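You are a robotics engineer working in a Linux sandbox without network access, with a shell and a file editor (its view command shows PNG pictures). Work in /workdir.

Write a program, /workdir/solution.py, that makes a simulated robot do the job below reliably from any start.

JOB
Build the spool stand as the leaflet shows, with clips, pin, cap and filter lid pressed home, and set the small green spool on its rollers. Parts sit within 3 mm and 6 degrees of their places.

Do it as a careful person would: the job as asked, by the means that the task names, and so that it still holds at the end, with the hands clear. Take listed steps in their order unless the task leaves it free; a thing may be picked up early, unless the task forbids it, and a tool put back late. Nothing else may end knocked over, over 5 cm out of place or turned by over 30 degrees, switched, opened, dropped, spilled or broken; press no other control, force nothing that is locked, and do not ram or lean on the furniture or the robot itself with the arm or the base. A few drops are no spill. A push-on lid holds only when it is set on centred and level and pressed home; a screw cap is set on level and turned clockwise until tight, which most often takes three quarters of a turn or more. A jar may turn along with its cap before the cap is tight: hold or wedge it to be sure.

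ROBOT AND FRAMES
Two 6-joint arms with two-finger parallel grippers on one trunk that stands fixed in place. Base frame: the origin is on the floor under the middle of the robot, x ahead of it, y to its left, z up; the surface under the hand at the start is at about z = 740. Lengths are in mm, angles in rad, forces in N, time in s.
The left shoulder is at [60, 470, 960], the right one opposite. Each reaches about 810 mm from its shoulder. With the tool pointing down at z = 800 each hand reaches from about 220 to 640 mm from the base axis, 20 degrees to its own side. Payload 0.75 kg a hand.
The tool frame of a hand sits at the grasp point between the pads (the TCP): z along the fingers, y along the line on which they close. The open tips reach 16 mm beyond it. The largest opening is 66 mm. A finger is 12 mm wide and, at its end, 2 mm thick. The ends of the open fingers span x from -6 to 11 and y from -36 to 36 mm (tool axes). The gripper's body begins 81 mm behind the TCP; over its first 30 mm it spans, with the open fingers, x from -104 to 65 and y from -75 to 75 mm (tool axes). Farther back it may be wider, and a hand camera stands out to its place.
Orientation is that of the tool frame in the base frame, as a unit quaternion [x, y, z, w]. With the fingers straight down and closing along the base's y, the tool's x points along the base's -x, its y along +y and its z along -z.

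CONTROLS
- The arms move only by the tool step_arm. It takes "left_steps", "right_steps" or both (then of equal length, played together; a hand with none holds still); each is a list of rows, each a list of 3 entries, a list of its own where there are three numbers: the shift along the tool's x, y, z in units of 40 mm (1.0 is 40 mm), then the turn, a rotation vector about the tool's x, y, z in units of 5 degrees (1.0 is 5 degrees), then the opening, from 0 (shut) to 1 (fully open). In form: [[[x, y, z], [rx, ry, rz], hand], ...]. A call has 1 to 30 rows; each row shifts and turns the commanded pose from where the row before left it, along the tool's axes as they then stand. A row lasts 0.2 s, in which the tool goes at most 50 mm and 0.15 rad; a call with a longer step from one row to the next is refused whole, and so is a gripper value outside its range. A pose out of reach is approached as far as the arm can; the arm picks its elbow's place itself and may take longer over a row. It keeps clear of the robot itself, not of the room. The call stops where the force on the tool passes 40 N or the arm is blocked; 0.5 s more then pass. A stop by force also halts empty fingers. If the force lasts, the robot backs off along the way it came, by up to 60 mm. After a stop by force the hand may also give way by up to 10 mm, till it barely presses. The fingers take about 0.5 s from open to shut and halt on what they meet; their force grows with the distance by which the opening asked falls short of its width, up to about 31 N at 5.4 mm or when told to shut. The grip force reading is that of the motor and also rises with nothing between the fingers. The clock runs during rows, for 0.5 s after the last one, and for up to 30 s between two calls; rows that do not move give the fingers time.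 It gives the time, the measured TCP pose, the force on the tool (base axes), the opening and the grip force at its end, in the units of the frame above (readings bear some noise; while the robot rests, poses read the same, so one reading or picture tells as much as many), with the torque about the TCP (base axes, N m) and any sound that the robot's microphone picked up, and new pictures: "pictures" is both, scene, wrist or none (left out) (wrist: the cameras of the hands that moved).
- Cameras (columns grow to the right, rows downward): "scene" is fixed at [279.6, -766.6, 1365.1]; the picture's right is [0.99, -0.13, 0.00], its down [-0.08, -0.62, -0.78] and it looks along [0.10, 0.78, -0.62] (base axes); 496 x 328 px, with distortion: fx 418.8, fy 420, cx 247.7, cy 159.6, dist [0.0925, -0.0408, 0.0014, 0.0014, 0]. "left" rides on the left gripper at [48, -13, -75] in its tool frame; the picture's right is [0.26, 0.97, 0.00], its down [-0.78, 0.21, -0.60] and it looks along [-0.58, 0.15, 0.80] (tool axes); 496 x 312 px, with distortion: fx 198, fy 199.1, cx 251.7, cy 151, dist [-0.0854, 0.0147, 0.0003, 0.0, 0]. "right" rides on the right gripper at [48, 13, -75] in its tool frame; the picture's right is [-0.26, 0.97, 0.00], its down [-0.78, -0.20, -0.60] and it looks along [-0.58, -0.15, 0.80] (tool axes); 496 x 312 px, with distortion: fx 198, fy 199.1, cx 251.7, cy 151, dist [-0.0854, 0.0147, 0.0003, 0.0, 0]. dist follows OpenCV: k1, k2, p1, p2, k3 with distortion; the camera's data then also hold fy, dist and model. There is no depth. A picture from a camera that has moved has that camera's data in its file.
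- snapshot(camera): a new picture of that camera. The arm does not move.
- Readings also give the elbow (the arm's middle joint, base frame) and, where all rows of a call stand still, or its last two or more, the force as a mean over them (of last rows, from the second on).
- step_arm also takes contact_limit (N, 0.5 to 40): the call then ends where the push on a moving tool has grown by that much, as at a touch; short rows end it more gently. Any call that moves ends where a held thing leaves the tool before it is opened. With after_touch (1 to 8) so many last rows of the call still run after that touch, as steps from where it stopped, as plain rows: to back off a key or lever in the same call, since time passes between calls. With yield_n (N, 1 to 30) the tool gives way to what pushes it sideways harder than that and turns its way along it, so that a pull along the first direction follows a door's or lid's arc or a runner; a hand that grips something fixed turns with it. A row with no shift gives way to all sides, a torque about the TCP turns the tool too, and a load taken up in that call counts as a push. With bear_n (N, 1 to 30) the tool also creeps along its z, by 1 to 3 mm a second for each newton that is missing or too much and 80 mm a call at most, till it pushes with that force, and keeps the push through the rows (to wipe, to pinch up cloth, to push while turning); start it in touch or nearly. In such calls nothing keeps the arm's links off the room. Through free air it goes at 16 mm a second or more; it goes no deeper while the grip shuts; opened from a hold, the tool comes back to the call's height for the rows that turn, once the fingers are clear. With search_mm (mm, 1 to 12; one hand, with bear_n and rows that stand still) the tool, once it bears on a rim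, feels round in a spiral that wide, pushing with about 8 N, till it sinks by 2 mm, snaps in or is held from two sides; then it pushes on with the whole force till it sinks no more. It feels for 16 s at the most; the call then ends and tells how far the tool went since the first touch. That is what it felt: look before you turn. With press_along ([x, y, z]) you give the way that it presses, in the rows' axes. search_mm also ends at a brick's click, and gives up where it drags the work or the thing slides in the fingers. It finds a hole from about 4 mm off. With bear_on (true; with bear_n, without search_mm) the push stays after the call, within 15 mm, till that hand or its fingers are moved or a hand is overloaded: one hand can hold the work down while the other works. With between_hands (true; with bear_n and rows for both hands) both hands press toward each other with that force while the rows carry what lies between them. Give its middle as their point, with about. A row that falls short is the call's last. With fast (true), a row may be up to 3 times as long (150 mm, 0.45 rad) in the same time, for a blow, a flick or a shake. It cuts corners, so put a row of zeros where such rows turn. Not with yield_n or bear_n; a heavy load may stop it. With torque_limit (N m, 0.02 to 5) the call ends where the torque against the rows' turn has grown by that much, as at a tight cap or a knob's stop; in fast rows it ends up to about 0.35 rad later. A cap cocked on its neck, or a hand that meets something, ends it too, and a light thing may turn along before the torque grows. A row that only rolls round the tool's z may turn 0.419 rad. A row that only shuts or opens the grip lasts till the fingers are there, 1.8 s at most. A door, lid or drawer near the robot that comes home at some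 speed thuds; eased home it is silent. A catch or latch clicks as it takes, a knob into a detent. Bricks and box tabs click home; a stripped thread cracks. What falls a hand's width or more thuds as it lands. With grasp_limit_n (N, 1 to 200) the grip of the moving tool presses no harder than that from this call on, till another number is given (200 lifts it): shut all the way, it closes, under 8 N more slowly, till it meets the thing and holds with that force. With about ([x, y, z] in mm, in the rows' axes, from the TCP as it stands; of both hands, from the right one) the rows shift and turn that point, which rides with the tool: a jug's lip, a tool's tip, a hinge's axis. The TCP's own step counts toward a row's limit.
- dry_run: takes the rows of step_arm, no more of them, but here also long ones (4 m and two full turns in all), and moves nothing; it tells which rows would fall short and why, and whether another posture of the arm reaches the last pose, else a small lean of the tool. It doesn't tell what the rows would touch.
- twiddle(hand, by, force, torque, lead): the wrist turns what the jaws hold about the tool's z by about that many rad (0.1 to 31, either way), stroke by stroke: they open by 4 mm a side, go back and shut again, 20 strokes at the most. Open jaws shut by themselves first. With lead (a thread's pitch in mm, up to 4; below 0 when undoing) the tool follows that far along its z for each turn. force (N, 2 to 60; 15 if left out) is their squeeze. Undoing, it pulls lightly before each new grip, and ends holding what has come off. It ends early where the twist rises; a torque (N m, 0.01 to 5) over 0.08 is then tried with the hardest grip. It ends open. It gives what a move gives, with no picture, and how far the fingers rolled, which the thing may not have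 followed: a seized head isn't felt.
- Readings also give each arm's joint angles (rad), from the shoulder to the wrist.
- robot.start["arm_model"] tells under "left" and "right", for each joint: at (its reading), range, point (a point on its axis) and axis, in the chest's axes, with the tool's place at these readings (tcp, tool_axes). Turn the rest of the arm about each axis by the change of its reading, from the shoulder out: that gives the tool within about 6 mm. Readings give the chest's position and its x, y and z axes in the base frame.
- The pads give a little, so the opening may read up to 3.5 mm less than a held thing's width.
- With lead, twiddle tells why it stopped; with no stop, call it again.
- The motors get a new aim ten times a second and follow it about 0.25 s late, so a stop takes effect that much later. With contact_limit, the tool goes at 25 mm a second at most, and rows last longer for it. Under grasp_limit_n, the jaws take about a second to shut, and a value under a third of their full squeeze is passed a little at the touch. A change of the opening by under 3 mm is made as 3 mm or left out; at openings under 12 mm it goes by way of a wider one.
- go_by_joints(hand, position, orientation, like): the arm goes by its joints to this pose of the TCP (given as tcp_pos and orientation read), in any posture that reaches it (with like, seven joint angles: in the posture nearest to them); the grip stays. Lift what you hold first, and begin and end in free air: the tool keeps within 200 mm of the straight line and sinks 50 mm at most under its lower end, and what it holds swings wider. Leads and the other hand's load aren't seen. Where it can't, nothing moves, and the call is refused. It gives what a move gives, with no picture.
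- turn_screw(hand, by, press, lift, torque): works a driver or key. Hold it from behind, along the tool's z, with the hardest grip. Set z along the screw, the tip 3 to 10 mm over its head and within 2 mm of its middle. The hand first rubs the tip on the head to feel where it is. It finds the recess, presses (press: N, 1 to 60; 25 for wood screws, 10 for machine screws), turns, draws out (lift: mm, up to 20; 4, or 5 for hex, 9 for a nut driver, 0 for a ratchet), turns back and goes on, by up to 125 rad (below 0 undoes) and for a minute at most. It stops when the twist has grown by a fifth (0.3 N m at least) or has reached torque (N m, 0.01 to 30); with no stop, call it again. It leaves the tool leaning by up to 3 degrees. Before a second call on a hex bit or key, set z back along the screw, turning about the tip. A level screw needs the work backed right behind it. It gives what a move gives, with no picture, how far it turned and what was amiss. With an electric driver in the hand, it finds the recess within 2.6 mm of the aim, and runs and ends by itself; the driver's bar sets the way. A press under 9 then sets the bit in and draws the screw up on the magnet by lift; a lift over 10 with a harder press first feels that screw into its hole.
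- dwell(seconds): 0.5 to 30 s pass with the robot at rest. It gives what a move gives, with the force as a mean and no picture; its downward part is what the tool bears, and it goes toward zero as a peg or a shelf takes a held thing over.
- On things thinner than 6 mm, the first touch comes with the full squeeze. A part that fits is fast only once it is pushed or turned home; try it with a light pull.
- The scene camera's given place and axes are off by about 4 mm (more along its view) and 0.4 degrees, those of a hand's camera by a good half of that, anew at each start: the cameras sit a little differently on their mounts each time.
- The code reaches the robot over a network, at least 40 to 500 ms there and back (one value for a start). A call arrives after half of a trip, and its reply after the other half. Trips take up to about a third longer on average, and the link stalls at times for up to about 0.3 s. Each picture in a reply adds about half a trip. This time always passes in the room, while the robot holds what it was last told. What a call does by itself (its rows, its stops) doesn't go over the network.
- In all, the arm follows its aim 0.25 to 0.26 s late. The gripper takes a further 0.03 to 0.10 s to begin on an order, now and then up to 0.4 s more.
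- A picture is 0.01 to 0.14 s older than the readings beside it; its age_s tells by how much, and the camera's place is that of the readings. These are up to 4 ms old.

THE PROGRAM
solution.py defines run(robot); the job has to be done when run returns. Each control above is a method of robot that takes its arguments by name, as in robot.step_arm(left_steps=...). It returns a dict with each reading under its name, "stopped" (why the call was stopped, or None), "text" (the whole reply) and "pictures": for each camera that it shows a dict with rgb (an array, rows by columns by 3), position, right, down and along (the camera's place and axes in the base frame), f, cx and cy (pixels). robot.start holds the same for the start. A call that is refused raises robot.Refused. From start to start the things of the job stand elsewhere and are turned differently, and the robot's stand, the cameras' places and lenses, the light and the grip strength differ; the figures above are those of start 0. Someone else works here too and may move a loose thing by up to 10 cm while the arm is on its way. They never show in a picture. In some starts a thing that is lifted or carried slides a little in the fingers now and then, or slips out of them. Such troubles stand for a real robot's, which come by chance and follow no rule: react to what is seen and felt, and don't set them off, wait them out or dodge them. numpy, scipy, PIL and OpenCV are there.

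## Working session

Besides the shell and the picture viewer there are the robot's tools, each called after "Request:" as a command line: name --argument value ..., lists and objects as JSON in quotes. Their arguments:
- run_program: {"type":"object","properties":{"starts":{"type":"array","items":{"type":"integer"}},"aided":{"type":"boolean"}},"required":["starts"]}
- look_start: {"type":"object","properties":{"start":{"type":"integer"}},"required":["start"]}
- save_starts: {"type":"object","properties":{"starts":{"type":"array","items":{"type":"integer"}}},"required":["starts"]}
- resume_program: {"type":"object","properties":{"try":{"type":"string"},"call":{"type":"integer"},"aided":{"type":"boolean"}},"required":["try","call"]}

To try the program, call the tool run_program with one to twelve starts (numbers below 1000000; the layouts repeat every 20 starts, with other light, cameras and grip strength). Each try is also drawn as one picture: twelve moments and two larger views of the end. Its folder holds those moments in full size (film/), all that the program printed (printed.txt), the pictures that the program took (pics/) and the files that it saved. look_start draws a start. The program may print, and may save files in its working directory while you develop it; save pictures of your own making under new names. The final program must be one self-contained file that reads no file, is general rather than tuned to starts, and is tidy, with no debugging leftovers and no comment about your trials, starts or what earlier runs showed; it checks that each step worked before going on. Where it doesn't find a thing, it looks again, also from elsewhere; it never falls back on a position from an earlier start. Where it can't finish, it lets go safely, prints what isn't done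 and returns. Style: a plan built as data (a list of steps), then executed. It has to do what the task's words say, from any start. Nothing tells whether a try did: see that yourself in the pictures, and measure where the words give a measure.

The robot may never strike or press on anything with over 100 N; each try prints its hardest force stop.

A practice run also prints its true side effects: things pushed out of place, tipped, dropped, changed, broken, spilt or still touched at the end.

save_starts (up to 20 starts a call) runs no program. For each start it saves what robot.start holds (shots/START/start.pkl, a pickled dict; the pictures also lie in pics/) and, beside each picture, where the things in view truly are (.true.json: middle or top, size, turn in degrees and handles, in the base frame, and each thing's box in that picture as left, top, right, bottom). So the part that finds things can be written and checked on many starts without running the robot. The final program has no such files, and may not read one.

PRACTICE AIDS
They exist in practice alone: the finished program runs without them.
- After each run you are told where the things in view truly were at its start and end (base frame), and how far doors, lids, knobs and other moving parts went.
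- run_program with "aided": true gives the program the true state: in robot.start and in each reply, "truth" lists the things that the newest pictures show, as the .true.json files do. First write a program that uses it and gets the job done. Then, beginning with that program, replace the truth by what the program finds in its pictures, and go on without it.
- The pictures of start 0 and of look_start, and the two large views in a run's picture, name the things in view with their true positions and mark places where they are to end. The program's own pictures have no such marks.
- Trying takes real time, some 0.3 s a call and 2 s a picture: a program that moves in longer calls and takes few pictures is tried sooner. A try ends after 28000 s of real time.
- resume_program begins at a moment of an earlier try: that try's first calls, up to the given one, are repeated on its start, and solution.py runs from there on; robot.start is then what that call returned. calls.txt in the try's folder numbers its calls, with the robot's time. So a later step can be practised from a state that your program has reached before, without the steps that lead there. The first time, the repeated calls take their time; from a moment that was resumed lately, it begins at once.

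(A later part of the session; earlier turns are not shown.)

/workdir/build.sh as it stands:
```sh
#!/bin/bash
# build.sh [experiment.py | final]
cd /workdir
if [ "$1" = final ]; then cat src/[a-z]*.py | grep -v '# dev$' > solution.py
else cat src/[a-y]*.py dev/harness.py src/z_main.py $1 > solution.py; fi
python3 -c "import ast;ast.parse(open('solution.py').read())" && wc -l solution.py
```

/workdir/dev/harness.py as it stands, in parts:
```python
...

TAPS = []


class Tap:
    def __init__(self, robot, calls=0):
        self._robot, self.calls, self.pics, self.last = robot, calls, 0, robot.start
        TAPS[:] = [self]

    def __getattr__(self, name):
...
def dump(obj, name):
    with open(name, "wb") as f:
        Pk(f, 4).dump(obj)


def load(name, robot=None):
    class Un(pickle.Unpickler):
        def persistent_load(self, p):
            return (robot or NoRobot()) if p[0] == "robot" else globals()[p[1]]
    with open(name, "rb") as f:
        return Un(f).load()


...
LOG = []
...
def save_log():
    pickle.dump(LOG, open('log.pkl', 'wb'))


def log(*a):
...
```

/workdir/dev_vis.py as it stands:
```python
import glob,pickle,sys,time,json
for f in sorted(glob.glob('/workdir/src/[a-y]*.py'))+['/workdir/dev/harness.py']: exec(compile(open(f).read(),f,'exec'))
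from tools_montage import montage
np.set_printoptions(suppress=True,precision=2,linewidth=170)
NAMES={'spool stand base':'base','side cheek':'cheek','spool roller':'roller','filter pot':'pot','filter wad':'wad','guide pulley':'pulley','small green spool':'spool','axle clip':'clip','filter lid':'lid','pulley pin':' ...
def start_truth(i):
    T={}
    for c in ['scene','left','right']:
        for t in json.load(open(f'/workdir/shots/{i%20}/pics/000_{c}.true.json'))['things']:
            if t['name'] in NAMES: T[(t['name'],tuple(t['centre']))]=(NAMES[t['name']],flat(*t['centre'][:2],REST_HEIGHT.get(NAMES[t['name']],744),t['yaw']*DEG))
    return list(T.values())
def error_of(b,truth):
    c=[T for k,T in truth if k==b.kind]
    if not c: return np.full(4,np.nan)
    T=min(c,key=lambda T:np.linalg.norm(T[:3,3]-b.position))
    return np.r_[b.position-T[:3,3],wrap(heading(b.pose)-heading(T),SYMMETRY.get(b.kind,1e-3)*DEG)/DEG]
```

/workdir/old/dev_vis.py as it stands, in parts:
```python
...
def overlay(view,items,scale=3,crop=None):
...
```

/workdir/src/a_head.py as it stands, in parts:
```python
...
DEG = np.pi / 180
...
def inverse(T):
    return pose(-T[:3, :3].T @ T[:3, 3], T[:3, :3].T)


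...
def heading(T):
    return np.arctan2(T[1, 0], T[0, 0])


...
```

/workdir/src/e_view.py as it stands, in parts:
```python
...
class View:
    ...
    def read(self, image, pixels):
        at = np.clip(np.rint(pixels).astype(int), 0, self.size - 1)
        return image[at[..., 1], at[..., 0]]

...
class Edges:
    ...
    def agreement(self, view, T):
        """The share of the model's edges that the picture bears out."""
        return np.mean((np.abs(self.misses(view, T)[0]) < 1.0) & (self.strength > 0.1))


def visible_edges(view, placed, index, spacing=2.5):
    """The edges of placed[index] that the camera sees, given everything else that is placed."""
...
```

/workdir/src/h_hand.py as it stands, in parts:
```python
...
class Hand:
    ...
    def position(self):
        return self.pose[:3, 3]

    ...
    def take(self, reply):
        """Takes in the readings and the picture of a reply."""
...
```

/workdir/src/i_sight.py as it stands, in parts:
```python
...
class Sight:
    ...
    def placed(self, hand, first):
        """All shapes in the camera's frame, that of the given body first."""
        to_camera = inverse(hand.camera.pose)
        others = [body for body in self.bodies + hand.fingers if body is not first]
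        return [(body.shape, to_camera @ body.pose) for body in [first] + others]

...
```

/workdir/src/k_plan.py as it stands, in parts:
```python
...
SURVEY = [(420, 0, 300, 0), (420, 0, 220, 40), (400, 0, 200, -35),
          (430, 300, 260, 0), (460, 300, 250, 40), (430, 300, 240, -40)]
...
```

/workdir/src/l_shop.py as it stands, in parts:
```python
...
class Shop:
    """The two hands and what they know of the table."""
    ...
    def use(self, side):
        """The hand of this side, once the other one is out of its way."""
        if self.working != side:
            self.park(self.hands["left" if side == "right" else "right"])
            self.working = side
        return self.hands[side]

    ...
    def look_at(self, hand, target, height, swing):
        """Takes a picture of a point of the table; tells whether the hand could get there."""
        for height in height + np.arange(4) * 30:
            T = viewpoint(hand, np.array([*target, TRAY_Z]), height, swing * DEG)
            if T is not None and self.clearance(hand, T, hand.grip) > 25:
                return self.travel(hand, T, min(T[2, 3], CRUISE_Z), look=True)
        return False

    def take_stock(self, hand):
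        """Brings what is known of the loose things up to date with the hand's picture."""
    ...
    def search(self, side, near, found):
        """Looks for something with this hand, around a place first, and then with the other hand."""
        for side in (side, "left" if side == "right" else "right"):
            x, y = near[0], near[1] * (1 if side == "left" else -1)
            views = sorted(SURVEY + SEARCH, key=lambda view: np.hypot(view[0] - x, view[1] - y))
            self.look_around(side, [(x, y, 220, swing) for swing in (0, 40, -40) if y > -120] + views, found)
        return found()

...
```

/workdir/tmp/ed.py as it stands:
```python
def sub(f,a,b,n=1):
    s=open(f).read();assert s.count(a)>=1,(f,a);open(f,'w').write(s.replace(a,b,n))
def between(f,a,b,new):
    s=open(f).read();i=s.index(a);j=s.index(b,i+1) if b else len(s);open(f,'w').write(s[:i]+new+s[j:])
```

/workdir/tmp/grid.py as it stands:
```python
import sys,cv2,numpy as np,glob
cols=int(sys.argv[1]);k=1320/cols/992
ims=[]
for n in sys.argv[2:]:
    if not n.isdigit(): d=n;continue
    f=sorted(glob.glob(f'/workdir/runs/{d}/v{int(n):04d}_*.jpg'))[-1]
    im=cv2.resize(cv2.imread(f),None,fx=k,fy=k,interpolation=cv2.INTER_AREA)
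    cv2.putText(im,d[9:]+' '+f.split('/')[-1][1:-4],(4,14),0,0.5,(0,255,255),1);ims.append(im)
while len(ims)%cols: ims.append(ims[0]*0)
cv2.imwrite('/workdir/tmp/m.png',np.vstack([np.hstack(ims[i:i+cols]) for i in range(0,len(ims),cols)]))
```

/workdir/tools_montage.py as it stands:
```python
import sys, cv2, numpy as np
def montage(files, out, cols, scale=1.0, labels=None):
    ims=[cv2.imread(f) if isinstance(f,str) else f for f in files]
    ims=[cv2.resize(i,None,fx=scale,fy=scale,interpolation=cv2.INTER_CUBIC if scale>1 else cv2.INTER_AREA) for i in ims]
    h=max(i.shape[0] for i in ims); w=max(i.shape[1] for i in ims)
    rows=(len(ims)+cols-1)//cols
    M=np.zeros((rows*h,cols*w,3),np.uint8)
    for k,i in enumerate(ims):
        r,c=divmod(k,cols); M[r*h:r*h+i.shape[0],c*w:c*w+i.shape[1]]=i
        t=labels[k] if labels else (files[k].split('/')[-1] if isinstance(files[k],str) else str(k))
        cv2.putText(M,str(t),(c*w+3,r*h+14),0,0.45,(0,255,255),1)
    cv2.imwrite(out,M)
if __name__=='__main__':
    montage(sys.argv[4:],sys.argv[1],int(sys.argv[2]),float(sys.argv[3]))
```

View /workdir/tmp/m.png

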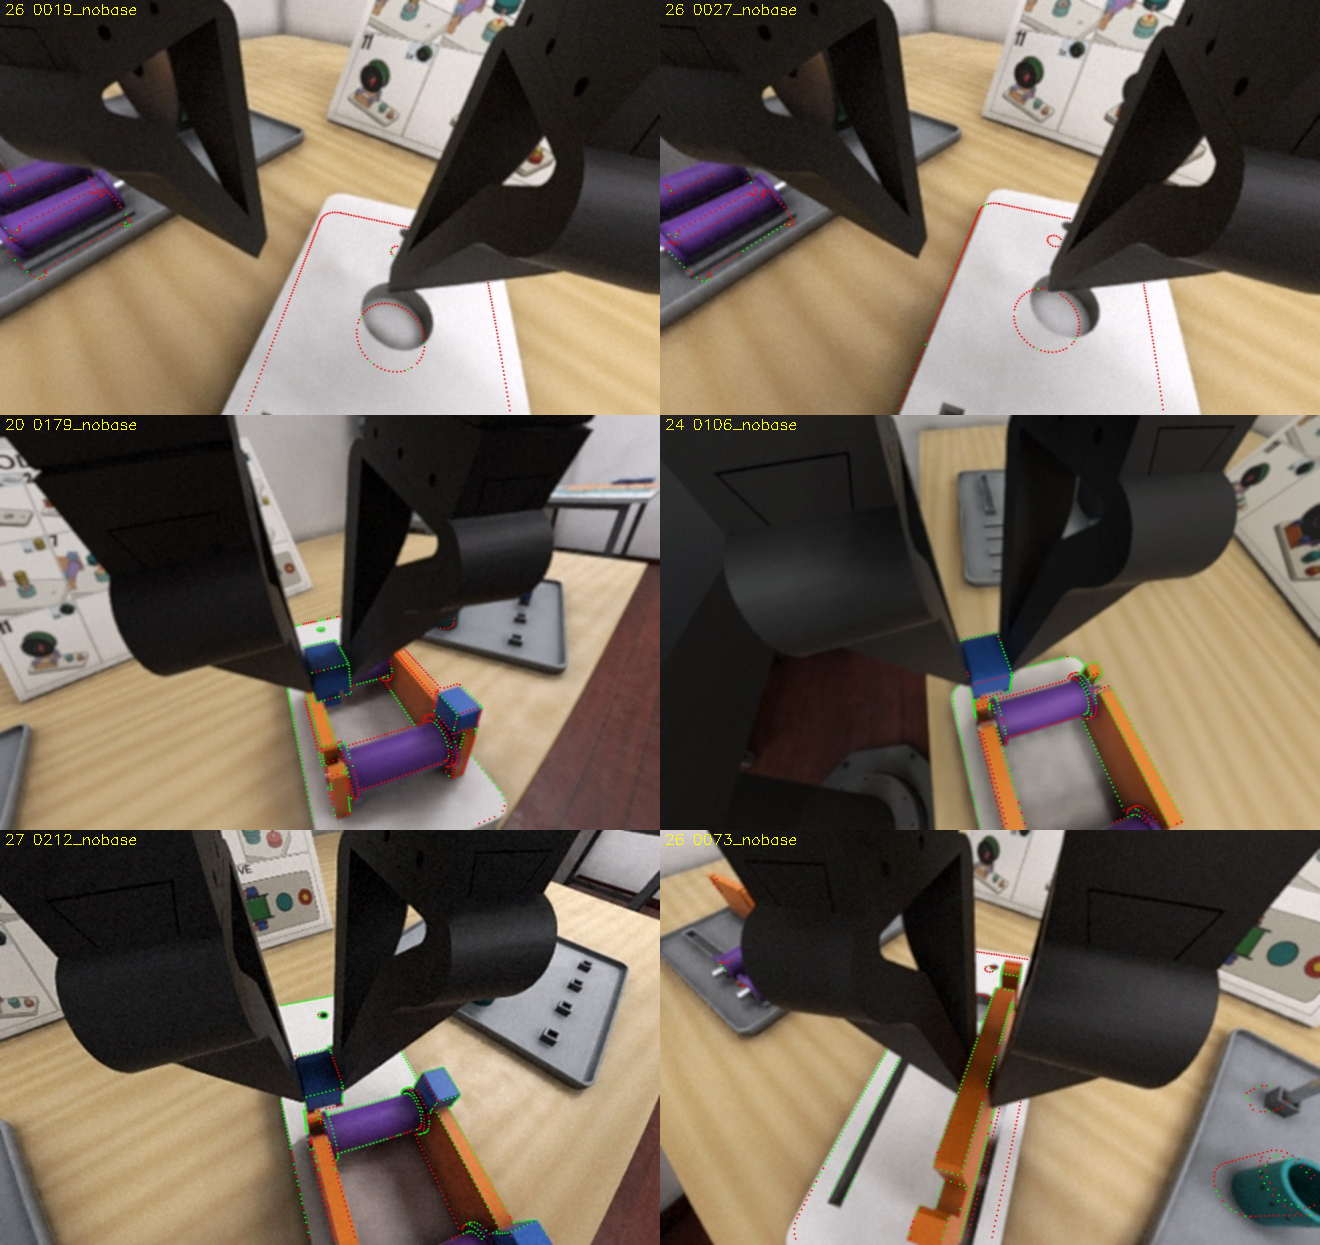

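```bash
cd /workdir && grep -v '^$' runs/022_start26/printed.txt | head -32 | cut -c1-200; python3 - <<'E'
exec(open('dev_vis.py').read())
for k,T in start_truth(26): print(k,T[:2,3],round(heading(T)/DEG),end='; ')
E
python3 tmp/grid.py 3 022_start26 10 11 13 14 15 16 17 18 23 && echo ok
```

```text
  6 found base [435.4  68.4 760. ] 0.94
  6 found clip [ 396.6 -278.4  744. ] 0.87
  6 found clip [ 400.2 -224.4  744. ] 0.82
  6 found clip [ 403.4 -169.7  744. ] 0.87
  6 found clip [ 406.3 -114.8  744. ] 0.92
  6 found wad [ 478.  -193.3  744. ] 0.76
  8 found pot [ 480.4 -127.1  744. ] 0.77
  8 found holder [ 553.1 -131.5  744. ] 0.38
  9 found lid [ 467.5 -273.8  744. ] 0.93
  9 found cap [ 542.9 -280.2  744. ] 0.71
 10 found pulley [ 549.6 -206.   744. ] 0.86
 16 found cheek [386.8 403.9 744.3] 0.70
 16 found cheek [262.3 377.8 744. ] 0.45
 16 found cheek [455.8 404.  744. ] 0.63
 16 found roller [410.4 312.1 758. ] 0.74
 16 found roller [413.2 255.  758. ] 0.62
 18 base[438.2  55. ] clip[ 391. -283.] clip[ 395.8 -228.1] clip[ 400.8 -173.2] clip[ 405.7 -118.3] wad[ 473.7 -200. ] pot[ 480.2 -129.6] holder[ 552.5 -134.4] lid[ 467.5 -275. ] cap[ 542.7 -281.7] pu
 18 route 23 [438.2  55.   24.1] [406.2 -25.   -5.9] 54 -> 12 23 left
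 19 base unseen 0.00
 22 forget base [438.2  55.  759.8]
 26 found base [437.   62.6 759.9] 0.76
 26 route 22 [437.   62.6  21.9] [413.    6.6 -23.1] 56 -> 13 22 left
 27 base unseen 0.00
 30 forget base [437.   62.6 759.9]
 34 found base [439.4  66.5 759.9] 0.75
 34 route 24 [439.4  66.5  21.9] [407.4   2.5 -23.1] 58 -> 11 24 left
 35 base unseen 0.00
 38 forget base [439.4  66.5 759.9]
 48 found base [442.1  55.1 760.5] 0.77
 48 route 24 [442.1  55.1  23.6] [402.1  -0.9 -21.4] 55 -> 9 24 left
 49 base unseen 0.00
 50 route 24 [440.3  65.2  21.6] [408.3   1.2 -23.4] 58 -> 11 24 left
base [450.  57.] 21; cheek [402. 399.] -88; roller [425. 311.] -88; cheek [461. 401.] -88; roller [427. 256.] -88; pot [ 485. -136.] -96; wad [ 478. -206.] -96; pulley [ 553. -214.] -96; spool [548. 351.] -88; clip [ 411. -123.] -96; clip [ 406. -178.] -96; clip [ 400. -233.] -96; clip [ 394. -288.] -96; lid [ 470. -280.] -96; holder [ 560. -144.] -96; cap [ 545. -288.] -96; ok
```

View /workdir/tmp/m.png

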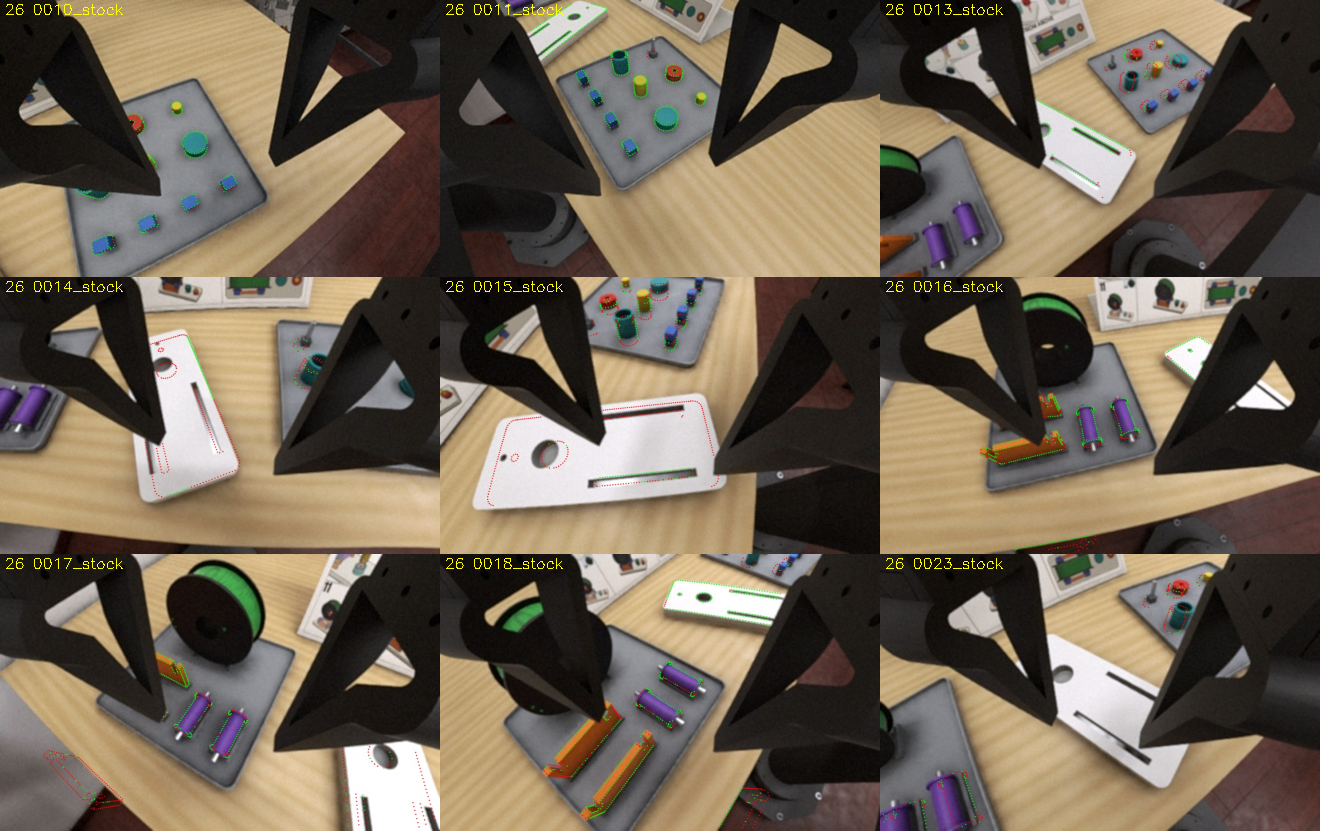

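```bash
cd /workdir && python3 - <<'E'
exec(open('tmp/ed.py').read())
sub('dev/harness.py',"            self.last = r\n","            self.last = r\n            REPLIES.append((self.calls, name, k, r))\n")
sub('dev/harness.py',"TAPS = []\n","TAPS = []\nREPLIES = []\n")
sub('dev/harness.py',"    pickle.dump(LOG, open('log.pkl', 'wb'))\n","    pickle.dump(LOG, open('log.pkl', 'wb'))\n    pickle.dump([TAPS[0]._robot.start] + REPLIES, open('replies.pkl', 'wb'))\n")
E
cat > dev/e9.py <<'E'


def run(robot):
    global log, shot
    log = shot = lambda *a: None
    robot = Tap(robot)
    shop = Shop(robot)
    for side in ("right", "left"):
        sign = 1 if side == "left" else -1
        for x, y, height, swing in SURVEY:
            shop.look_at(shop.use(side), (x, sign * y), height, sign * swing)
    save_log()
E
./build.sh dev/e9.py; cat runs/022_start26/calls.txt | head -5; ls runs/022_start26 | grep -v '^v\|^ck'
```

```text
1872 solution.py
1 1.4 s step_arm
2 2.3 s go_by_joints
3 5.0 s step_arm
4 6.1 s step_arm
5 7.0 s go_by_joints
calls.txt
film
film.png
log.pkl
pics
printed.txt
solution.py
```

Request:
run_program --starts '[20,21,22,23,24,25,26,27,28,29,30,31]' --aided true

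```text
start 20: the program ran to its end; ended at 50 s after 18 calls; force stops 0; side effects: none; picture: runs/023_start20/film.png
truly, at the start (base frame, mm): spool stand base middle [432.0, 56.0, 750.0], turned 91.0 degrees; side cheek middle [369.0, 394.0, 770.0], turned -84.0 degrees; spool roller middle [399.0, 308.0, 758.0], turned -84.0 degrees; side cheek middle [428.0, 401.0, 770.0], turned -84.0 degrees; spool roller middle [405.0, 253.0, 758.0], turned -84.0 degrees; filter pot middle [434.0, -185.0, 761.0], turned -75.0 degrees; filter wad middle [452.0, -252.0, 759.0], turned -75.0 degrees; guide pulley middle [525.0, -233.0, 751.0], turned -75.0 degrees; small green spool middle [519.0, 357.0, 814.0], turned -84.0 degrees; axle clip middle [360.0, -199.0, 756.0], turned -75.0 degrees; axle clip middle [374.0, -252.0, 756.0], turned -75.0 degrees; axle clip middle [388.0, -305.0, 756.0], turned -75.0 degrees; axle clip middle [402.0, -358.0, 756.0], turned -75.0 degrees; filter lid middle [471.0, -325.0, 752.0], turned -75.0 degrees; pulley pin middle [507.0, -166.0, 764.0], turned -75.0 degrees; pin cap middle [543.0, -306.0, 751.0], turned -75.0 degrees
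truly, at the end (base frame, mm): spool stand base middle [432.0, 56.0, 750.0], turned 91.0 degrees; side cheek middle [369.0, 394.0, 770.0], turned -84.0 degrees; spool roller middle [399.0, 308.0, 758.0], turned -84.0 degrees; side cheek middle [428.0, 401.0, 770.0], turned -84.0 degrees; spool roller middle [405.0, 253.0, 758.0], turned -84.0 degrees; filter pot middle [434.0, -185.0, 761.0], turned -75.0 degrees; filter wad middle [452.0, -252.0, 759.0], turned -75.0 degrees; guide pulley middle [525.0, -233.0, 751.0], turned -75.0 degrees; small green spool middle [519.0, 357.0, 814.0], turned -84.0 degrees; axle clip middle [360.0, -199.0, 756.0], turned -75.0 degrees; axle clip middle [374.0, -252.0, 756.0], turned -75.0 degrees; axle clip middle [388.0, -305.0, 756.0], turned -75.0 degrees; axle clip middle [402.0, -358.0, 756.0], turned -75.0 degrees; filter lid middle [471.0, -325.0, 752.0], turned -75.0 degrees; pulley pin middle [507.0, -166.0, 764.0], turned -75.0 degrees; pin cap middle [543.0, -306.0, 751.0], turned -75.0 degrees

start 21: the program ran to its end; ended at 45 s after 18 calls; force stops 0; side effects: none; picture: runs/023_start21/film.png
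truly, at the start (base frame, mm): spool stand base middle [476.0, 100.0, 750.0], turned -74.0 degrees; side cheek middle [331.0, 474.0, 770.0], turned -85.0 degrees; spool roller middle [359.0, 387.0, 758.0], turned -85.0 degrees; side cheek middle [391.0, 479.0, 770.0], turned -85.0 degrees; spool roller middle [364.0, 333.0, 758.0], turned -85.0 degrees; filter pot middle [389.0, -148.0, 761.0], turned -75.0 degrees; filter wad middle [407.0, -215.0, 759.0], turned -75.0 degrees; guide pulley middle [480.0, -195.0, 751.0], turned -75.0 degrees; small green spool middle [480.0, 434.0, 814.0], turned -85.0 degrees; axle clip middle [315.0, -163.0, 756.0], turned -75.0 degrees; axle clip middle [330.0, -216.0, 756.0], turned -75.0 degrees; axle clip middle [344.0, -269.0, 756.0], turned -75.0 degrees; axle clip middle [359.0, -322.0, 756.0], turned -75.0 degrees; filter lid middle [427.0, -287.0, 752.0], turned -75.0 degrees; pulley pin middle [461.0, -128.0, 764.0], turned -75.0 degrees; pin cap middle [500.0, -267.0, 751.0], turned -75.0 degrees
truly, at the end (base frame, mm): spool stand base middle [476.0, 100.0, 750.0], turned -74.0 degrees; side cheek middle [331.0, 474.0, 770.0], turned -85.0 degrees; spool roller middle [359.0, 387.0, 758.0], turned -85.0 degrees; side cheek middle [391.0, 479.0, 770.0], turned -85.0 degrees; spool roller middle [364.0, 333.0, 758.0], turned -85.0 degrees; filter pot middle [389.0, -148.0, 761.0], turned -75.0 degrees; filter wad middle [407.0, -215.0, 759.0], turned -75.0 degrees; guide pulley middle [480.0, -195.0, 751.0], turned -75.0 degrees; small green spool middle [480.0, 434.0, 814.0], turned -85.0 degrees; axle clip middle [315.0, -163.0, 756.0], turned -75.0 degrees; axle clip middle [330.0, -216.0, 756.0], turned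 -75.0 degrees; axle clip middle [344.0, -269.0, 756.0], turned -75.0 degrees; axle clip middle [359.0, -322.0, 756.0], turned -75.0 degrees; filter lid middle [427.0, -287.0, 752.0], turned -75.0 degrees; pulley pin middle [461.0, -128.0, 764.0], turned -75.0 degrees; pin cap middle [500.0, -267.0, 751.0], turned -75.0 degrees

start 22: the program ran to its end; ended at 48 s after 18 calls; force stops 0; side effects: none; picture: runs/023_start22/film.png
truly, at the start (base frame, mm): spool stand base middle [427.0, 53.0, 750.0], turned 108.0 degrees; side cheek middle [290.0, 416.0, 770.0], turned -85.0 degrees; spool roller middle [317.0, 329.0, 758.0], turned -85.0 degrees; side cheek middle [350.0, 421.0, 770.0], turned -85.0 degrees; spool roller middle [322.0, 274.0, 758.0], turned -85.0 degrees; filter pot middle [350.0, -186.0, 761.0], turned -94.0 degrees; filter wad middle [346.0, -256.0, 759.0], turned -94.0 degrees; guide pulley middle [420.0, -261.0, 751.0], turned -94.0 degrees; small green spool middle [439.0, 375.0, 814.0], turned -85.0 degrees; axle clip middle [275.0, -176.0, 756.0], turned -94.0 degrees; axle clip middle [272.0, -231.0, 756.0], turned -94.0 degrees; axle clip middle [268.0, -286.0, 756.0], turned -94.0 degrees; axle clip middle [265.0, -341.0, 756.0], turned -94.0 degrees; filter lid middle [341.0, -331.0, 752.0], turned -94.0 degrees; pulley pin middle [425.0, -191.0, 764.0], turned -94.0 degrees; pin cap middle [416.0, -336.0, 751.0], turned -94.0 degrees
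truly, at the end (base frame, mm): spool stand base middle [427.0, 53.0, 750.0], turned 108.0 degrees; side cheek middle [290.0, 416.0, 770.0], turned -85.0 degrees; spool roller middle [317.0, 329.0, 758.0], turned -85.0 degrees; side cheek middle [350.0, 421.0, 770.0], turned -85.0 degrees; spool roller middle [322.0, 274.0, 758.0], turned -85.0 degrees; filter pot middle [350.0, -186.0, 761.0], turned -94.0 degrees; filter wad middle [346.0, -256.0, 759.0], turned -94.0 degrees; guide pulley middle [420.0, -261.0, 751.0], turned -94.0 degrees; small green spool middle [439.0, 375.0, 814.0], turned -85.0 degrees; axle clip middle [275.0, -176.0, 756.0], turned -94.0 degrees; axle clip middle [272.0, -231.0, 756.0], turned -94.0 degrees; axle clip middle [268.0, -286.0, 756.0], turned -94.0 degrees; axle clip middle [265.0, -341.0, 756.0], turned -94.0 degrees; filter lid middle [341.0, -331.0, 752.0], turned -94.0 degrees; pulley pin middle [425.0, -191.0, 764.0], turned -94.0 degrees; pin cap middle [416.0, -336.0, 751.0], turned -94.0 degrees

start 23: the program ran to its end; ended at 49 s after 18 calls; force stops 0; side effects: none; picture: runs/023_start23/film.png
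truly, at the start (base frame, mm): spool stand base middle [486.0, 37.0, 750.0], turned 67.0 degrees; side cheek middle [345.0, 430.0, 770.0], turned -87.0 degrees; spool roller middle [369.0, 342.0, 758.0], turned -87.0 degrees; side cheek middle [405.0, 433.0, 770.0], turned -87.0 degrees; spool roller middle [372.0, 287.0, 758.0], turned -87.0 degrees; filter pot middle [432.0, -186.0, 761.0], turned -80.0 degrees; filter wad middle [443.0, -255.0, 759.0], turned -80.0 degrees; guide pulley middle [517.0, -242.0, 751.0], turned -80.0 degrees; small green spool middle [493.0, 383.0, 814.0], turned -87.0 degrees; axle clip middle [357.0, -193.0, 756.0], turned -80.0 degrees; axle clip middle [366.0, -247.0, 756.0], turned -80.0 degrees; axle clip middle [375.0, -302.0, 756.0], turned -80.0 degrees; axle clip middle [384.0, -356.0, 756.0], turned -80.0 degrees; filter lid middle [456.0, -329.0, 752.0], turned -80.0 degrees; pulley pin middle [506.0, -173.0, 764.0], turned -80.0 degrees; pin cap middle [530.0, -316.0, 751.0], turned -80.0 degrees
truly, at the end (base frame, mm): spool stand base middle [486.0, 37.0, 750.0], turned 67.0 degrees; side cheek middle [345.0, 430.0, 770.0], turned -87.0 degrees; spool roller middle [369.0, 342.0, 758.0], turned -87.0 degrees; side cheek middle [405.0, 433.0, 770.0], turned -87.0 degrees; spool roller middle [372.0, 287.0, 758.0], turned -87.0 degrees; filter pot middle [432.0, -186.0, 761.0], turned -80.0 degrees; filter wad middle [443.0, -255.0, 759.0], turned -80.0 degrees; guide pulley middle [517.0, -242.0, 751.0], turned -80.0 degrees; small green spool middle [493.0, 383.0, 814.0], turned -87.0 degrees; axle clip middle [357.0, -193.0, 756.0], turned -80.0 degrees; axle clip middle [366.0, -247.0, 756.0], turned -80.0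 degrees; axle clip middle [375.0, -302.0, 756.0], turned -80.0 degrees; axle clip middle [384.0, -356.0, 756.0], turned -80.0 degrees; filter lid middle [456.0, -329.0, 752.0], turned -80.0 degrees; pulley pin middle [506.0, -173.0, 764.0], turned -80.0 degrees; pin cap middle [530.0, -316.0, 751.0], turned -80.0 degrees

start 24: the program ran to its end; ended at 52 s after 18 calls; force stops 0; side effects: none; picture: runs/023_start24/film.png
truly, at the start (base frame, mm): spool stand base middle [482.0, -9.0, 750.0], turned 106.0 degrees; side cheek middle [381.0, 361.0, 770.0], turned -93.0 degrees; spool roller middle [396.0, 271.0, 758.0], turned -93.0 degrees; side cheek middle [441.0, 358.0, 770.0], turned -93.0 degrees; spool roller middle [393.0, 216.0, 758.0], turned -93.0 degrees; filter pot middle [456.0, -255.0, 761.0], turned -98.0 degrees; filter wad middle [446.0, -325.0, 759.0], turned -98.0 degrees; guide pulley middle [520.0, -335.0, 751.0], turned -98.0 degrees; small green spool middle [523.0, 299.0, 814.0], turned -93.0 degrees; axle clip middle [383.0, -239.0, 756.0], turned -98.0 degrees; axle clip middle [375.0, -294.0, 756.0], turned -98.0 degrees; axle clip middle [367.0, -348.0, 756.0], turned -98.0 degrees; axle clip middle [359.0, -403.0, 756.0], turned -98.0 degrees; filter lid middle [435.0, -399.0, 752.0], turned -98.0 degrees; pin cap middle [509.0, -410.0, 751.0], turned -98.0 degrees; spool stand fittings tray middle [449.0, -335.0, 748.0], turned -98.0 degrees
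truly, at the end (base frame, mm): spool stand base middle [482.0, -9.0, 750.0], turned 106.0 degrees; side cheek middle [381.0, 361.0, 770.0], turned -93.0 degrees; spool roller middle [396.0, 271.0, 758.0], turned -93.0 degrees; side cheek middle [441.0, 358.0, 770.0], turned -93.0 degrees; spool roller middle [393.0, 216.0, 758.0], turned -93.0 degrees; filter pot middle [456.0, -255.0, 761.0], turned -98.0 degrees; filter wad middle [446.0, -325.0, 759.0], turned -98.0 degrees; guide pulley middle [520.0, -335.0, 751.0], turned -98.0 degrees; small green spool middle [523.0, 299.0, 814.0], turned -93.0 degrees; axle clip middle [383.0, -239.0, 756.0], turned -98.0 degrees; axle clip middle [375.0, -294.0, 756.0], turned -98.0 degrees; axle clip middle [367.0, -348.0, 756.0], turned -98.0 degrees; axle clip middle [359.0, -403.0, 756.0], turned -98.0 degrees; filter lid middle [435.0, -399.0, 752.0], turned -98.0 degrees; pulley pin middle [530.0, -266.0, 764.0], turned -98.0 degrees; pin cap middle [509.0, -410.0, 751.0], turned -98.0 degrees

start 25: the program ran to its end; ended at 49 s after 18 calls; force stops 0; side effects: none; picture: runs/023_start25/film.png
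truly, at the start (base frame, mm): spool stand base middle [409.0, 137.0, 750.0], turned -95.0 degrees; side cheek middle [311.0, 520.0, 770.0], turned -86.0 degrees; spool roller middle [337.0, 432.0, 758.0], turned -86.0 degrees; side cheek middle [371.0, 524.0, 770.0], turned -86.0 degrees; spool roller middle [341.0, 378.0, 758.0], turned -86.0 degrees; filter pot middle [420.0, -88.0, 761.0], turned -87.0 degrees; filter wad middle [424.0, -158.0, 759.0], turned -87.0 degrees; guide pulley middle [498.0, -154.0, 751.0], turned -87.0 degrees; small green spool middle [460.0, 476.0, 814.0], turned -86.0 degrees; axle clip middle [345.0, -87.0, 756.0], turned -87.0 degrees; axle clip middle [348.0, -142.0, 756.0], turned -87.0 degrees; axle clip middle [350.0, -197.0, 756.0], turned -87.0 degrees; axle clip middle [353.0, -252.0, 756.0], turned -87.0 degrees; filter lid middle [427.0, -233.0, 752.0], turned -87.0 degrees; pulley pin middle [495.0, -84.0, 764.0], turned -87.0 degrees; pin cap middle [502.0, -229.0, 751.0], turned -87.0 degrees
truly, at the end (base frame, mm): spool stand base middle [409.0, 137.0, 750.0], turned -95.0 degrees; side cheek middle [311.0, 520.0, 770.0], turned -86.0 degrees; spool roller middle [337.0, 432.0, 758.0], turned -86.0 degrees; side cheek middle [371.0, 524.0, 770.0], turned -86.0 degrees; spool roller middle [341.0, 378.0, 758.0], turned -86.0 degrees; filter pot middle [420.0, -88.0, 761.0], turned -87.0 degrees; filter wad middle [424.0, -158.0, 759.0], turned -87.0 degrees; guide pulley middle [498.0, -154.0, 751.0], turned -87.0 degrees; small green spool middle [460.0, 476.0, 814.0], turned -86.0 degrees; axle clip middle [345.0, -87.0, 756.0], turned -87.0 degrees; axle clip middle [348.0, -142.0, 756.0], turned -87.0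 degrees; axle clip middle [350.0, -197.0, 756.0], turned -87.0 degrees; axle clip middle [353.0, -252.0, 756.0], turned -87.0 degrees; filter lid middle [427.0, -233.0, 752.0], turned -87.0 degrees; pulley pin middle [495.0, -84.0, 764.0], turned -87.0 degrees; pin cap middle [502.0, -229.0, 751.0], turned -87.0 degrees

start 26: the program ran to its end; ended at 48 s after 18 calls; force stops 0; side effects: none; picture: runs/023_start26/film.png
truly, at the start (base frame, mm): spool stand base middle [450.0, 57.0, 750.0], turned 21.0 degrees; side cheek middle [402.0, 399.0, 770.0], turned -88.0 degrees; spool roller middle [425.0, 311.0, 758.0], turned -88.0 degrees; side cheek middle [461.0, 401.0, 770.0], turned -88.0 degrees; spool roller middle [427.0, 256.0, 758.0], turned -88.0 degrees; filter pot middle [485.0, -136.0, 761.0], turned -96.0 degrees; filter wad middle [478.0, -206.0, 759.0], turned -96.0 degrees; guide pulley middle [553.0, -214.0, 751.0], turned -96.0 degrees; small green spool middle [548.0, 351.0, 814.0], turned -88.0 degrees; axle clip middle [411.0, -123.0, 756.0], turned -96.0 degrees; axle clip middle [406.0, -178.0, 756.0], turned -96.0 degrees; axle clip middle [400.0, -233.0, 756.0], turned -96.0 degrees; axle clip middle [394.0, -288.0, 756.0], turned -96.0 degrees; filter lid middle [470.0, -280.0, 752.0], turned -96.0 degrees; pulley pin middle [560.0, -144.0, 764.0], turned -96.0 degrees; pin cap middle [545.0, -288.0, 751.0], turned -96.0 degrees
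truly, at the end (base frame, mm): spool stand base middle [450.0, 57.0, 750.0], turned 21.0 degrees; side cheek middle [402.0, 399.0, 770.0], turned -88.0 degrees; spool roller middle [425.0, 311.0, 758.0], turned -88.0 degrees; side cheek middle [461.0, 401.0, 770.0], turned -88.0 degrees; spool roller middle [427.0, 256.0, 758.0], turned -88.0 degrees; filter pot middle [485.0, -136.0, 761.0], turned -96.0 degrees; filter wad middle [478.0, -206.0, 759.0], turned -96.0 degrees; guide pulley middle [553.0, -214.0, 751.0], turned -96.0 degrees; small green spool middle [548.0, 351.0, 814.0], turned -88.0 degrees; axle clip middle [411.0, -123.0, 756.0], turned -96.0 degrees; axle clip middle [406.0, -178.0, 756.0], turned -96.0 degrees; axle clip middle [400.0, -233.0, 756.0], turned -96.0 degrees; axle clip middle [394.0, -288.0, 756.0], turned -96.0 degrees; filter lid middle [470.0, -280.0, 752.0], turned -96.0 degrees; pulley pin middle [560.0, -144.0, 764.0], turned -96.0 degrees; pin cap middle [545.0, -288.0, 751.0], turned -96.0 degrees

start 27: the program ran to its end; ended at 55 s after 18 calls; force stops 0; side effects: none; picture: runs/023_start27/film.png
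truly, at the start (base frame, mm): spool stand base middle [428.0, -7.0, 750.0], turned 112.0 degrees; side cheek middle [311.0, 330.0, 770.0], turned -78.0 degrees; spool roller middle [349.0, 247.0, 758.0], turned -78.0 degrees; side cheek middle [369.0, 342.0, 770.0], turned -78.0 degrees; spool roller middle [361.0, 193.0, 758.0], turned -78.0 degrees; filter pot middle [410.0, -217.0, 761.0], turned -83.0 degrees; filter wad middle [419.0, -287.0, 759.0], turned -83.0 degrees; guide pulley middle [494.0, -277.0, 751.0], turned -83.0 degrees; small green spool middle [464.0, 308.0, 814.0], turned -78.0 degrees; axle clip middle [335.0, -222.0, 756.0], turned -83.0 degrees; axle clip middle [342.0, -277.0, 756.0], turned -83.0 degrees; axle clip middle [350.0, -331.0, 756.0], turned -83.0 degrees; axle clip middle [357.0, -386.0, 756.0], turned -83.0 degrees; filter lid middle [429.0, -361.0, 752.0], turned -83.0 degrees; pulley pin middle [485.0, -208.0, 764.0], turned -83.0 degrees; pin cap middle [504.0, -351.0, 751.0], turned -83.0 degrees
truly, at the end (base frame, mm): spool stand base middle [428.0, -7.0, 750.0], turned 112.0 degrees; side cheek middle [311.0, 330.0, 770.0], turned -78.0 degrees; spool roller middle [349.0, 247.0, 758.0], turned -78.0 degrees; side cheek middle [369.0, 342.0, 770.0], turned -78.0 degrees; spool roller middle [361.0, 193.0, 758.0], turned -78.0 degrees; filter pot middle [410.0, -217.0, 761.0], turned -83.0 degrees; filter wad middle [419.0, -287.0, 759.0], turned -83.0 degrees; guide pulley middle [494.0, -277.0, 751.0], turned -83.0 degrees; small green spool middle [464.0, 308.0, 814.0], turned -78.0 degrees; axle clip middle [335.0, -222.0, 756.0], turned -83.0 degrees; axle clip middle [342.0, -277.0, 756.0], turned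 -83.0 degrees; axle clip middle [350.0, -331.0, 756.0], turned -83.0 degrees; axle clip middle [357.0, -386.0, 756.0], turned -83.0 degrees; filter lid middle [429.0, -361.0, 752.0], turned -83.0 degrees; pulley pin middle [485.0, -208.0, 764.0], turned -83.0 degrees; pin cap middle [504.0, -351.0, 751.0], turned -83.0 degrees

start 28: the program ran to its end; ended at 47 s after 18 calls; force stops 0; side effects: none; picture: runs/023_start28/film.png
truly, at the start (base frame, mm): spool stand base middle [447.0, 13.0, 750.0], turned 153.0 degrees; side cheek middle [361.0, 335.0, 770.0], turned -80.0 degrees; spool roller middle [396.0, 251.0, 758.0], turned -80.0 degrees; side cheek middle [420.0, 346.0, 770.0], turned -80.0 degrees; spool roller middle [406.0, 197.0, 758.0], turned -80.0 degrees; filter pot middle [433.0, -193.0, 761.0], turned -82.0 degrees; filter wad middle [442.0, -263.0, 759.0], turned -82.0 degrees; guide pulley middle [517.0, -253.0, 751.0], turned -82.0 degrees; small green spool middle [513.0, 309.0, 814.0], turned -80.0 degrees; axle clip middle [358.0, -198.0, 756.0], turned -82.0 degrees; axle clip middle [365.0, -253.0, 756.0], turned -82.0 degrees; axle clip middle [373.0, -307.0, 756.0], turned -82.0 degrees; axle clip middle [380.0, -362.0, 756.0], turned -82.0 degrees; filter lid middle [452.0, -337.0, 752.0], turned -82.0 degrees; pulley pin middle [507.0, -183.0, 764.0], turned -82.0 degrees; pin cap middle [527.0, -327.0, 751.0], turned -82.0 degrees
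truly, at the end (base frame, mm): spool stand base middle [447.0, 13.0, 750.0], turned 153.0 degrees; side cheek middle [361.0, 335.0, 770.0], turned -80.0 degrees; spool roller middle [396.0, 251.0, 758.0], turned -80.0 degrees; side cheek middle [420.0, 346.0, 770.0], turned -80.0 degrees; spool roller middle [406.0, 197.0, 758.0], turned -80.0 degrees; filter pot middle [433.0, -193.0, 761.0], turned -82.0 degrees; filter wad middle [442.0, -263.0, 759.0], turned -82.0 degrees; guide pulley middle [517.0, -253.0, 751.0], turned -82.0 degrees; small green spool middle [513.0, 309.0, 814.0], turned -80.0 degrees; axle clip middle [358.0, -198.0, 756.0], turned -82.0 degrees; axle clip middle [365.0, -253.0, 756.0], turned -82.0 degrees; axle clip middle [373.0, -307.0, 756.0], turned -82.0 degrees; axle clip middle [380.0, -362.0, 756.0], turned -82.0 degrees; filter lid middle [452.0, -337.0, 752.0], turned -82.0 degrees; pulley pin middle [507.0, -183.0, 764.0], turned -82.0 degrees; pin cap middle [527.0, -327.0, 751.0], turned -82.0 degrees

start 29: the program ran to its end; ended at 47 s after 18 calls; force stops 0; side effects: none; picture: runs/023_start29/film.png
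truly, at the start (base frame, mm): spool stand base middle [422.0, 25.0, 750.0], turned 23.0 degrees; side cheek middle [312.0, 371.0, 770.0], turned -88.0 degrees; spool roller middle [334.0, 282.0, 758.0], turned -88.0 degrees; side cheek middle [372.0, 372.0, 770.0], turned -88.0 degrees; spool roller middle [336.0, 227.0, 758.0], turned -88.0 degrees; filter pot middle [395.0, -166.0, 761.0], turned -92.0 degrees; filter wad middle [393.0, -236.0, 759.0], turned -92.0 degrees; guide pulley middle [468.0, -239.0, 751.0], turned -92.0 degrees; small green spool middle [458.0, 321.0, 814.0], turned -88.0 degrees; axle clip middle [320.0, -159.0, 756.0], turned -92.0 degrees; axle clip middle [318.0, -214.0, 756.0], turned -92.0 degrees; axle clip middle [317.0, -269.0, 756.0], turned -92.0 degrees; axle clip middle [315.0, -324.0, 756.0], turned -92.0 degrees; filter lid middle [390.0, -311.0, 752.0], turned -92.0 degrees; pulley pin middle [470.0, -169.0, 764.0], turned -92.0 degrees; pin cap middle [465.0, -314.0, 751.0], turned -92.0 degrees
truly, at the end (base frame, mm): spool stand base middle [422.0, 25.0, 750.0], turned 23.0 degrees; side cheek middle [312.0, 371.0, 770.0], turned -88.0 degrees; spool roller middle [334.0, 282.0, 758.0], turned -88.0 degrees; side cheek middle [372.0, 372.0, 770.0], turned -88.0 degrees; spool roller middle [336.0, 227.0, 758.0], turned -88.0 degrees; filter pot middle [395.0, -166.0, 761.0], turned -92.0 degrees; filter wad middle [393.0, -236.0, 759.0], turned -92.0 degrees; guide pulley middle [468.0, -239.0, 751.0], turned -92.0 degrees; small green spool middle [458.0, 321.0, 814.0], turned -88.0 degrees; axle clip middle [320.0, -159.0, 756.0], turned -92.0 degrees; axle clip middle [318.0, -214.0, 756.0], turned -92.0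 degrees; axle clip middle [317.0, -269.0, 756.0], turned -92.0 degrees; axle clip middle [315.0, -324.0, 756.0], turned -92.0 degrees; filter lid middle [390.0, -311.0, 752.0], turned -92.0 degrees; pulley pin middle [470.0, -169.0, 764.0], turned -92.0 degrees; pin cap middle [465.0, -314.0, 751.0], turned -92.0 degrees

start 30: the program ran to its end; ended at 47 s after 18 calls; force stops 0; side effects: none; picture: runs/023_start30/film.png
truly, at the start (base frame, mm): spool stand base middle [416.0, 19.0, 750.0], turned 26.0 degrees; side cheek middle [348.0, 370.0, 770.0], turned -95.0 degrees; spool roller middle [359.0, 280.0, 758.0], turned -95.0 degrees; side cheek middle [407.0, 364.0, 770.0], turned -95.0 degrees; spool roller middle [354.0, 225.0, 758.0], turned -95.0 degrees; filter pot middle [394.0, -228.0, 761.0], turned -77.0 degrees; filter wad middle [410.0, -296.0, 759.0], turned -77.0 degrees; guide pulley middle [483.0, -279.0, 751.0], turned -77.0 degrees; small green spool middle [487.0, 303.0, 814.0], turned -95.0 degrees; axle clip middle [320.0, -240.0, 756.0], turned -77.0 degrees; axle clip middle [333.0, -294.0, 756.0], turned -77.0 degrees; axle clip middle [345.0, -347.0, 756.0], turned -77.0 degrees; axle clip middle [358.0, -401.0, 756.0], turned -77.0 degrees; filter lid middle [428.0, -369.0, 752.0], turned -77.0 degrees; pulley pin middle [467.0, -211.0, 764.0], turned -77.0 degrees; pin cap middle [501.0, -352.0, 751.0], turned -77.0 degrees
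truly, at the end (base frame, mm): spool stand base middle [416.0, 19.0, 750.0], turned 26.0 degrees; side cheek middle [348.0, 370.0, 770.0], turned -95.0 degrees; spool roller middle [359.0, 280.0, 758.0], turned -95.0 degrees; side cheek middle [407.0, 364.0, 770.0], turned -95.0 degrees; spool roller middle [354.0, 225.0, 758.0], turned -95.0 degrees; filter pot middle [394.0, -228.0, 761.0], turned -77.0 degrees; filter wad middle [410.0, -296.0, 759.0], turned -77.0 degrees; guide pulley middle [483.0, -279.0, 751.0], turned -77.0 degrees; small green spool middle [487.0, 303.0, 814.0], turned -95.0 degrees; axle clip middle [320.0, -240.0, 756.0], turned -77.0 degrees; axle clip middle [333.0, -294.0, 756.0], turned -77.0 degrees; axle clip middle [345.0, -347.0, 756.0], turned -77.0 degrees; axle clip middle [358.0, -401.0, 756.0], turned -77.0 degrees; filter lid middle [428.0, -369.0, 752.0], turned -77.0 degrees; pulley pin middle [467.0, -211.0, 764.0], turned -77.0 degrees; pin cap middle [501.0, -352.0, 751.0], turned -77.0 degrees

start 31: the program ran to its end; ended at 44 s after 18 calls; force stops 0; side effects: none; picture: runs/023_start31/film.png
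truly, at the start (base frame, mm): spool stand base middle [473.0, 44.0, 750.0], turned -91.0 degrees; side cheek middle [366.0, 410.0, 770.0], turned -95.0 degrees; spool roller middle [379.0, 319.0, 758.0], turned -95.0 degrees; side cheek middle [426.0, 405.0, 770.0], turned -95.0 degrees; spool roller middle [374.0, 265.0, 758.0], turned -95.0 degrees; filter pot middle [446.0, -149.0, 761.0], turned -87.0 degrees; filter wad middle [450.0, -219.0, 759.0], turned -87.0 degrees; guide pulley middle [525.0, -215.0, 751.0], turned -87.0 degrees; small green spool middle [506.0, 345.0, 814.0], turned -95.0 degrees; axle clip middle [371.0, -148.0, 756.0], turned -87.0 degrees; axle clip middle [374.0, -203.0, 756.0], turned -87.0 degrees; axle clip middle [377.0, -258.0, 756.0], turned -87.0 degrees; axle clip middle [379.0, -313.0, 756.0], turned -87.0 degrees; filter lid middle [454.0, -294.0, 752.0], turned -87.0 degrees; pulley pin middle [521.0, -146.0, 764.0], turned -87.0 degrees; pin cap middle [529.0, -290.0, 751.0], turned -87.0 degrees
truly, at the end (base frame, mm): spool stand base middle [473.0, 44.0, 750.0], turned -91.0 degrees; side cheek middle [366.0, 410.0, 770.0], turned -95.0 degrees; spool roller middle [379.0, 319.0, 758.0], turned -95.0 degrees; side cheek middle [426.0, 405.0, 770.0], turned -95.0 degrees; spool roller middle [374.0, 265.0, 758.0], turned -95.0 degrees; filter pot middle [446.0, -149.0, 761.0], turned -87.0 degrees; filter wad middle [450.0, -219.0, 759.0], turned -87.0 degrees; guide pulley middle [525.0, -215.0, 751.0], turned -87.0 degrees; small green spool middle [506.0, 345.0, 814.0], turned -95.0 degrees; axle clip middle [371.0, -148.0, 756.0], turned -87.0 degrees; axle clip middle [374.0, -203.0, 756.0], turned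 -87.0 degrees; axle clip middle [377.0, -258.0, 756.0], turned -87.0 degrees; axle clip middle [379.0, -313.0, 756.0], turned -87.0 degrees; filter lid middle [454.0, -294.0, 752.0], turned -87.0 degrees; pulley pin middle [521.0, -146.0, 764.0], turned -87.0 degrees; pin cap middle [529.0, -290.0, 751.0], turned -87.0 degrees
```

```bash
cd /workdir && cat > tmp/survey.py <<'E'
import sys,os
os.environ['OMP_NUM_THREADS']=os.environ['OPENBLAS_NUM_THREADS']='1'
exec(open('/workdir/dev_vis.py').read())
cv2.setNumThreads(1)
class Fake:
    calls=0
def replay(d,verbose=False,draw=None):
    global log,shot
    R=pickle.load(open(d+'/replies.pkl','rb'));robot=Fake();robot.start=R[0]
    out=[]
    log=lambda *a: out.append(' '.join(str(x) for x in (robot.calls,)+a))
    shot=lambda *a: None
    shop=Shop(robot);truth=start_truth(int(d.split('start')[1]));W=[];t0=time.process_time()
    for call,name,k,r in R[1:]:
        robot.calls=call
        side=k.get('hand') or ('left' if 'left_steps' in k else 'right')
        h=shop.hands[side];h.take(r)
        if h.view is not None:
            shop.take_stock(h)
            if shop.base:
                e=visible_edges(h.view,shop.sight.placed(h,shop.base),0)
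                T=inverse(h.camera.pose)@shop.base.pose
                if len(e.points)>20: e.search(h.view,T,2);W.append('%2d'%min(99,100*e.agreement(h.view,T)))
                else: W.append('--')
            if draw: cv2.imwrite(f'{draw}/v{call:04d}_stock.jpg',overlay(shop.sight,h))
    E=[(b,error_of(b,truth)) for b in shop.sight.bodies]
    bad=[f'{b.kind}{b.position[:2].round()}' for b,e in E if not np.hypot(*e[:2])<20]
    miss=[k for k,T in truth if not any(b.kind==k and np.linalg.norm((b.position-T[:3,3])[:2])<20 for b in shop.sight.bodies)]
    good=np.array([e for b,e in E if np.hypot(*e[:2])<20])
    print(d[5:],' '.join(W),'err %.1f/%.1f'%(np.hypot(*good[:,:2].T).mean(),np.hypot(*good[:,:2].T).max()),'yaw %.1f'%np.abs(good[:,3]).max(),'PHANTOM' if bad else '',*bad,'MISS' if miss else '',*miss,'%.0fs'%(time.process_time()-t0),flush=True)
    if verbose: print('\n'.join(out))
    return shop
if __name__=='__main__':
    if len(sys.argv)>1 and sys.argv[1]=='v':
        os.makedirs('runs/tmp_start',exist_ok=True);replay('runs/'+sys.argv[2],True,'runs/tmp_start')
    else:
        from multiprocessing import Pool
        def f(d): replay(d)
        Pool(2).map(f,sorted(d for p in sys.argv[1:] for d in glob.glob(f'runs/{p}*')),1)
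E
python3 tmp/survey.py 023
```

```text
023_start21 99 99 99 -- -- 99 99 99 99 99 98 99 err 8.7/14.1 yaw 1.6   11s
023_start20 99 99 99 -- 99 99 99 99 89 99 93 95 err 6.1/7.8 yaw 3.2   14s
023_start22 99 99 99 -- 99 99 99 99 87 36 96 99 err 11.9/17.3 yaw 1.3   9s
023_start23 99 99 98 -- 99 99 99 99 99 99 99 99 err 4.8/6.7 yaw 3.1 PHANTOM cheek[283. 120.]  10s
023_start24 99 99 99 99 99 99 99 99 99 -- 99 99 err 8.1/10.2 yaw 3.6   9s
023_start25 99 99 99 -- -- 99 99 99 91 99 97 92 err 7.9/11.9 yaw 20.2   9s
023_start26 95 92 99 -- -- 99 93 30  3 99 89 98 err 3.8/9.2 yaw 12.2  MISS spool holder 9s
023_start27 99 99 99 99 99 99 99 99 97 -- 99 99 err 4.3/5.4 yaw 5.5   8s
023_start28 99 99 99 -- 99 99 96 95 94 -- 99 99 err 5.8/7.6 yaw 1.0   11s
023_start29 87 95 99 -- -- 99 91 88 99 99 99 99 err 4.2/4.8 yaw 89.0   9s
023_start30 94 98 95 -- 99 99 99 95 99 -- 99 99 err 1.3/2.7 yaw 2.5   9s
023_start31 99 99 99 -- 99 99 99 99 99 99 99 99 err 2.0/3.0 yaw 74.3   14s
```

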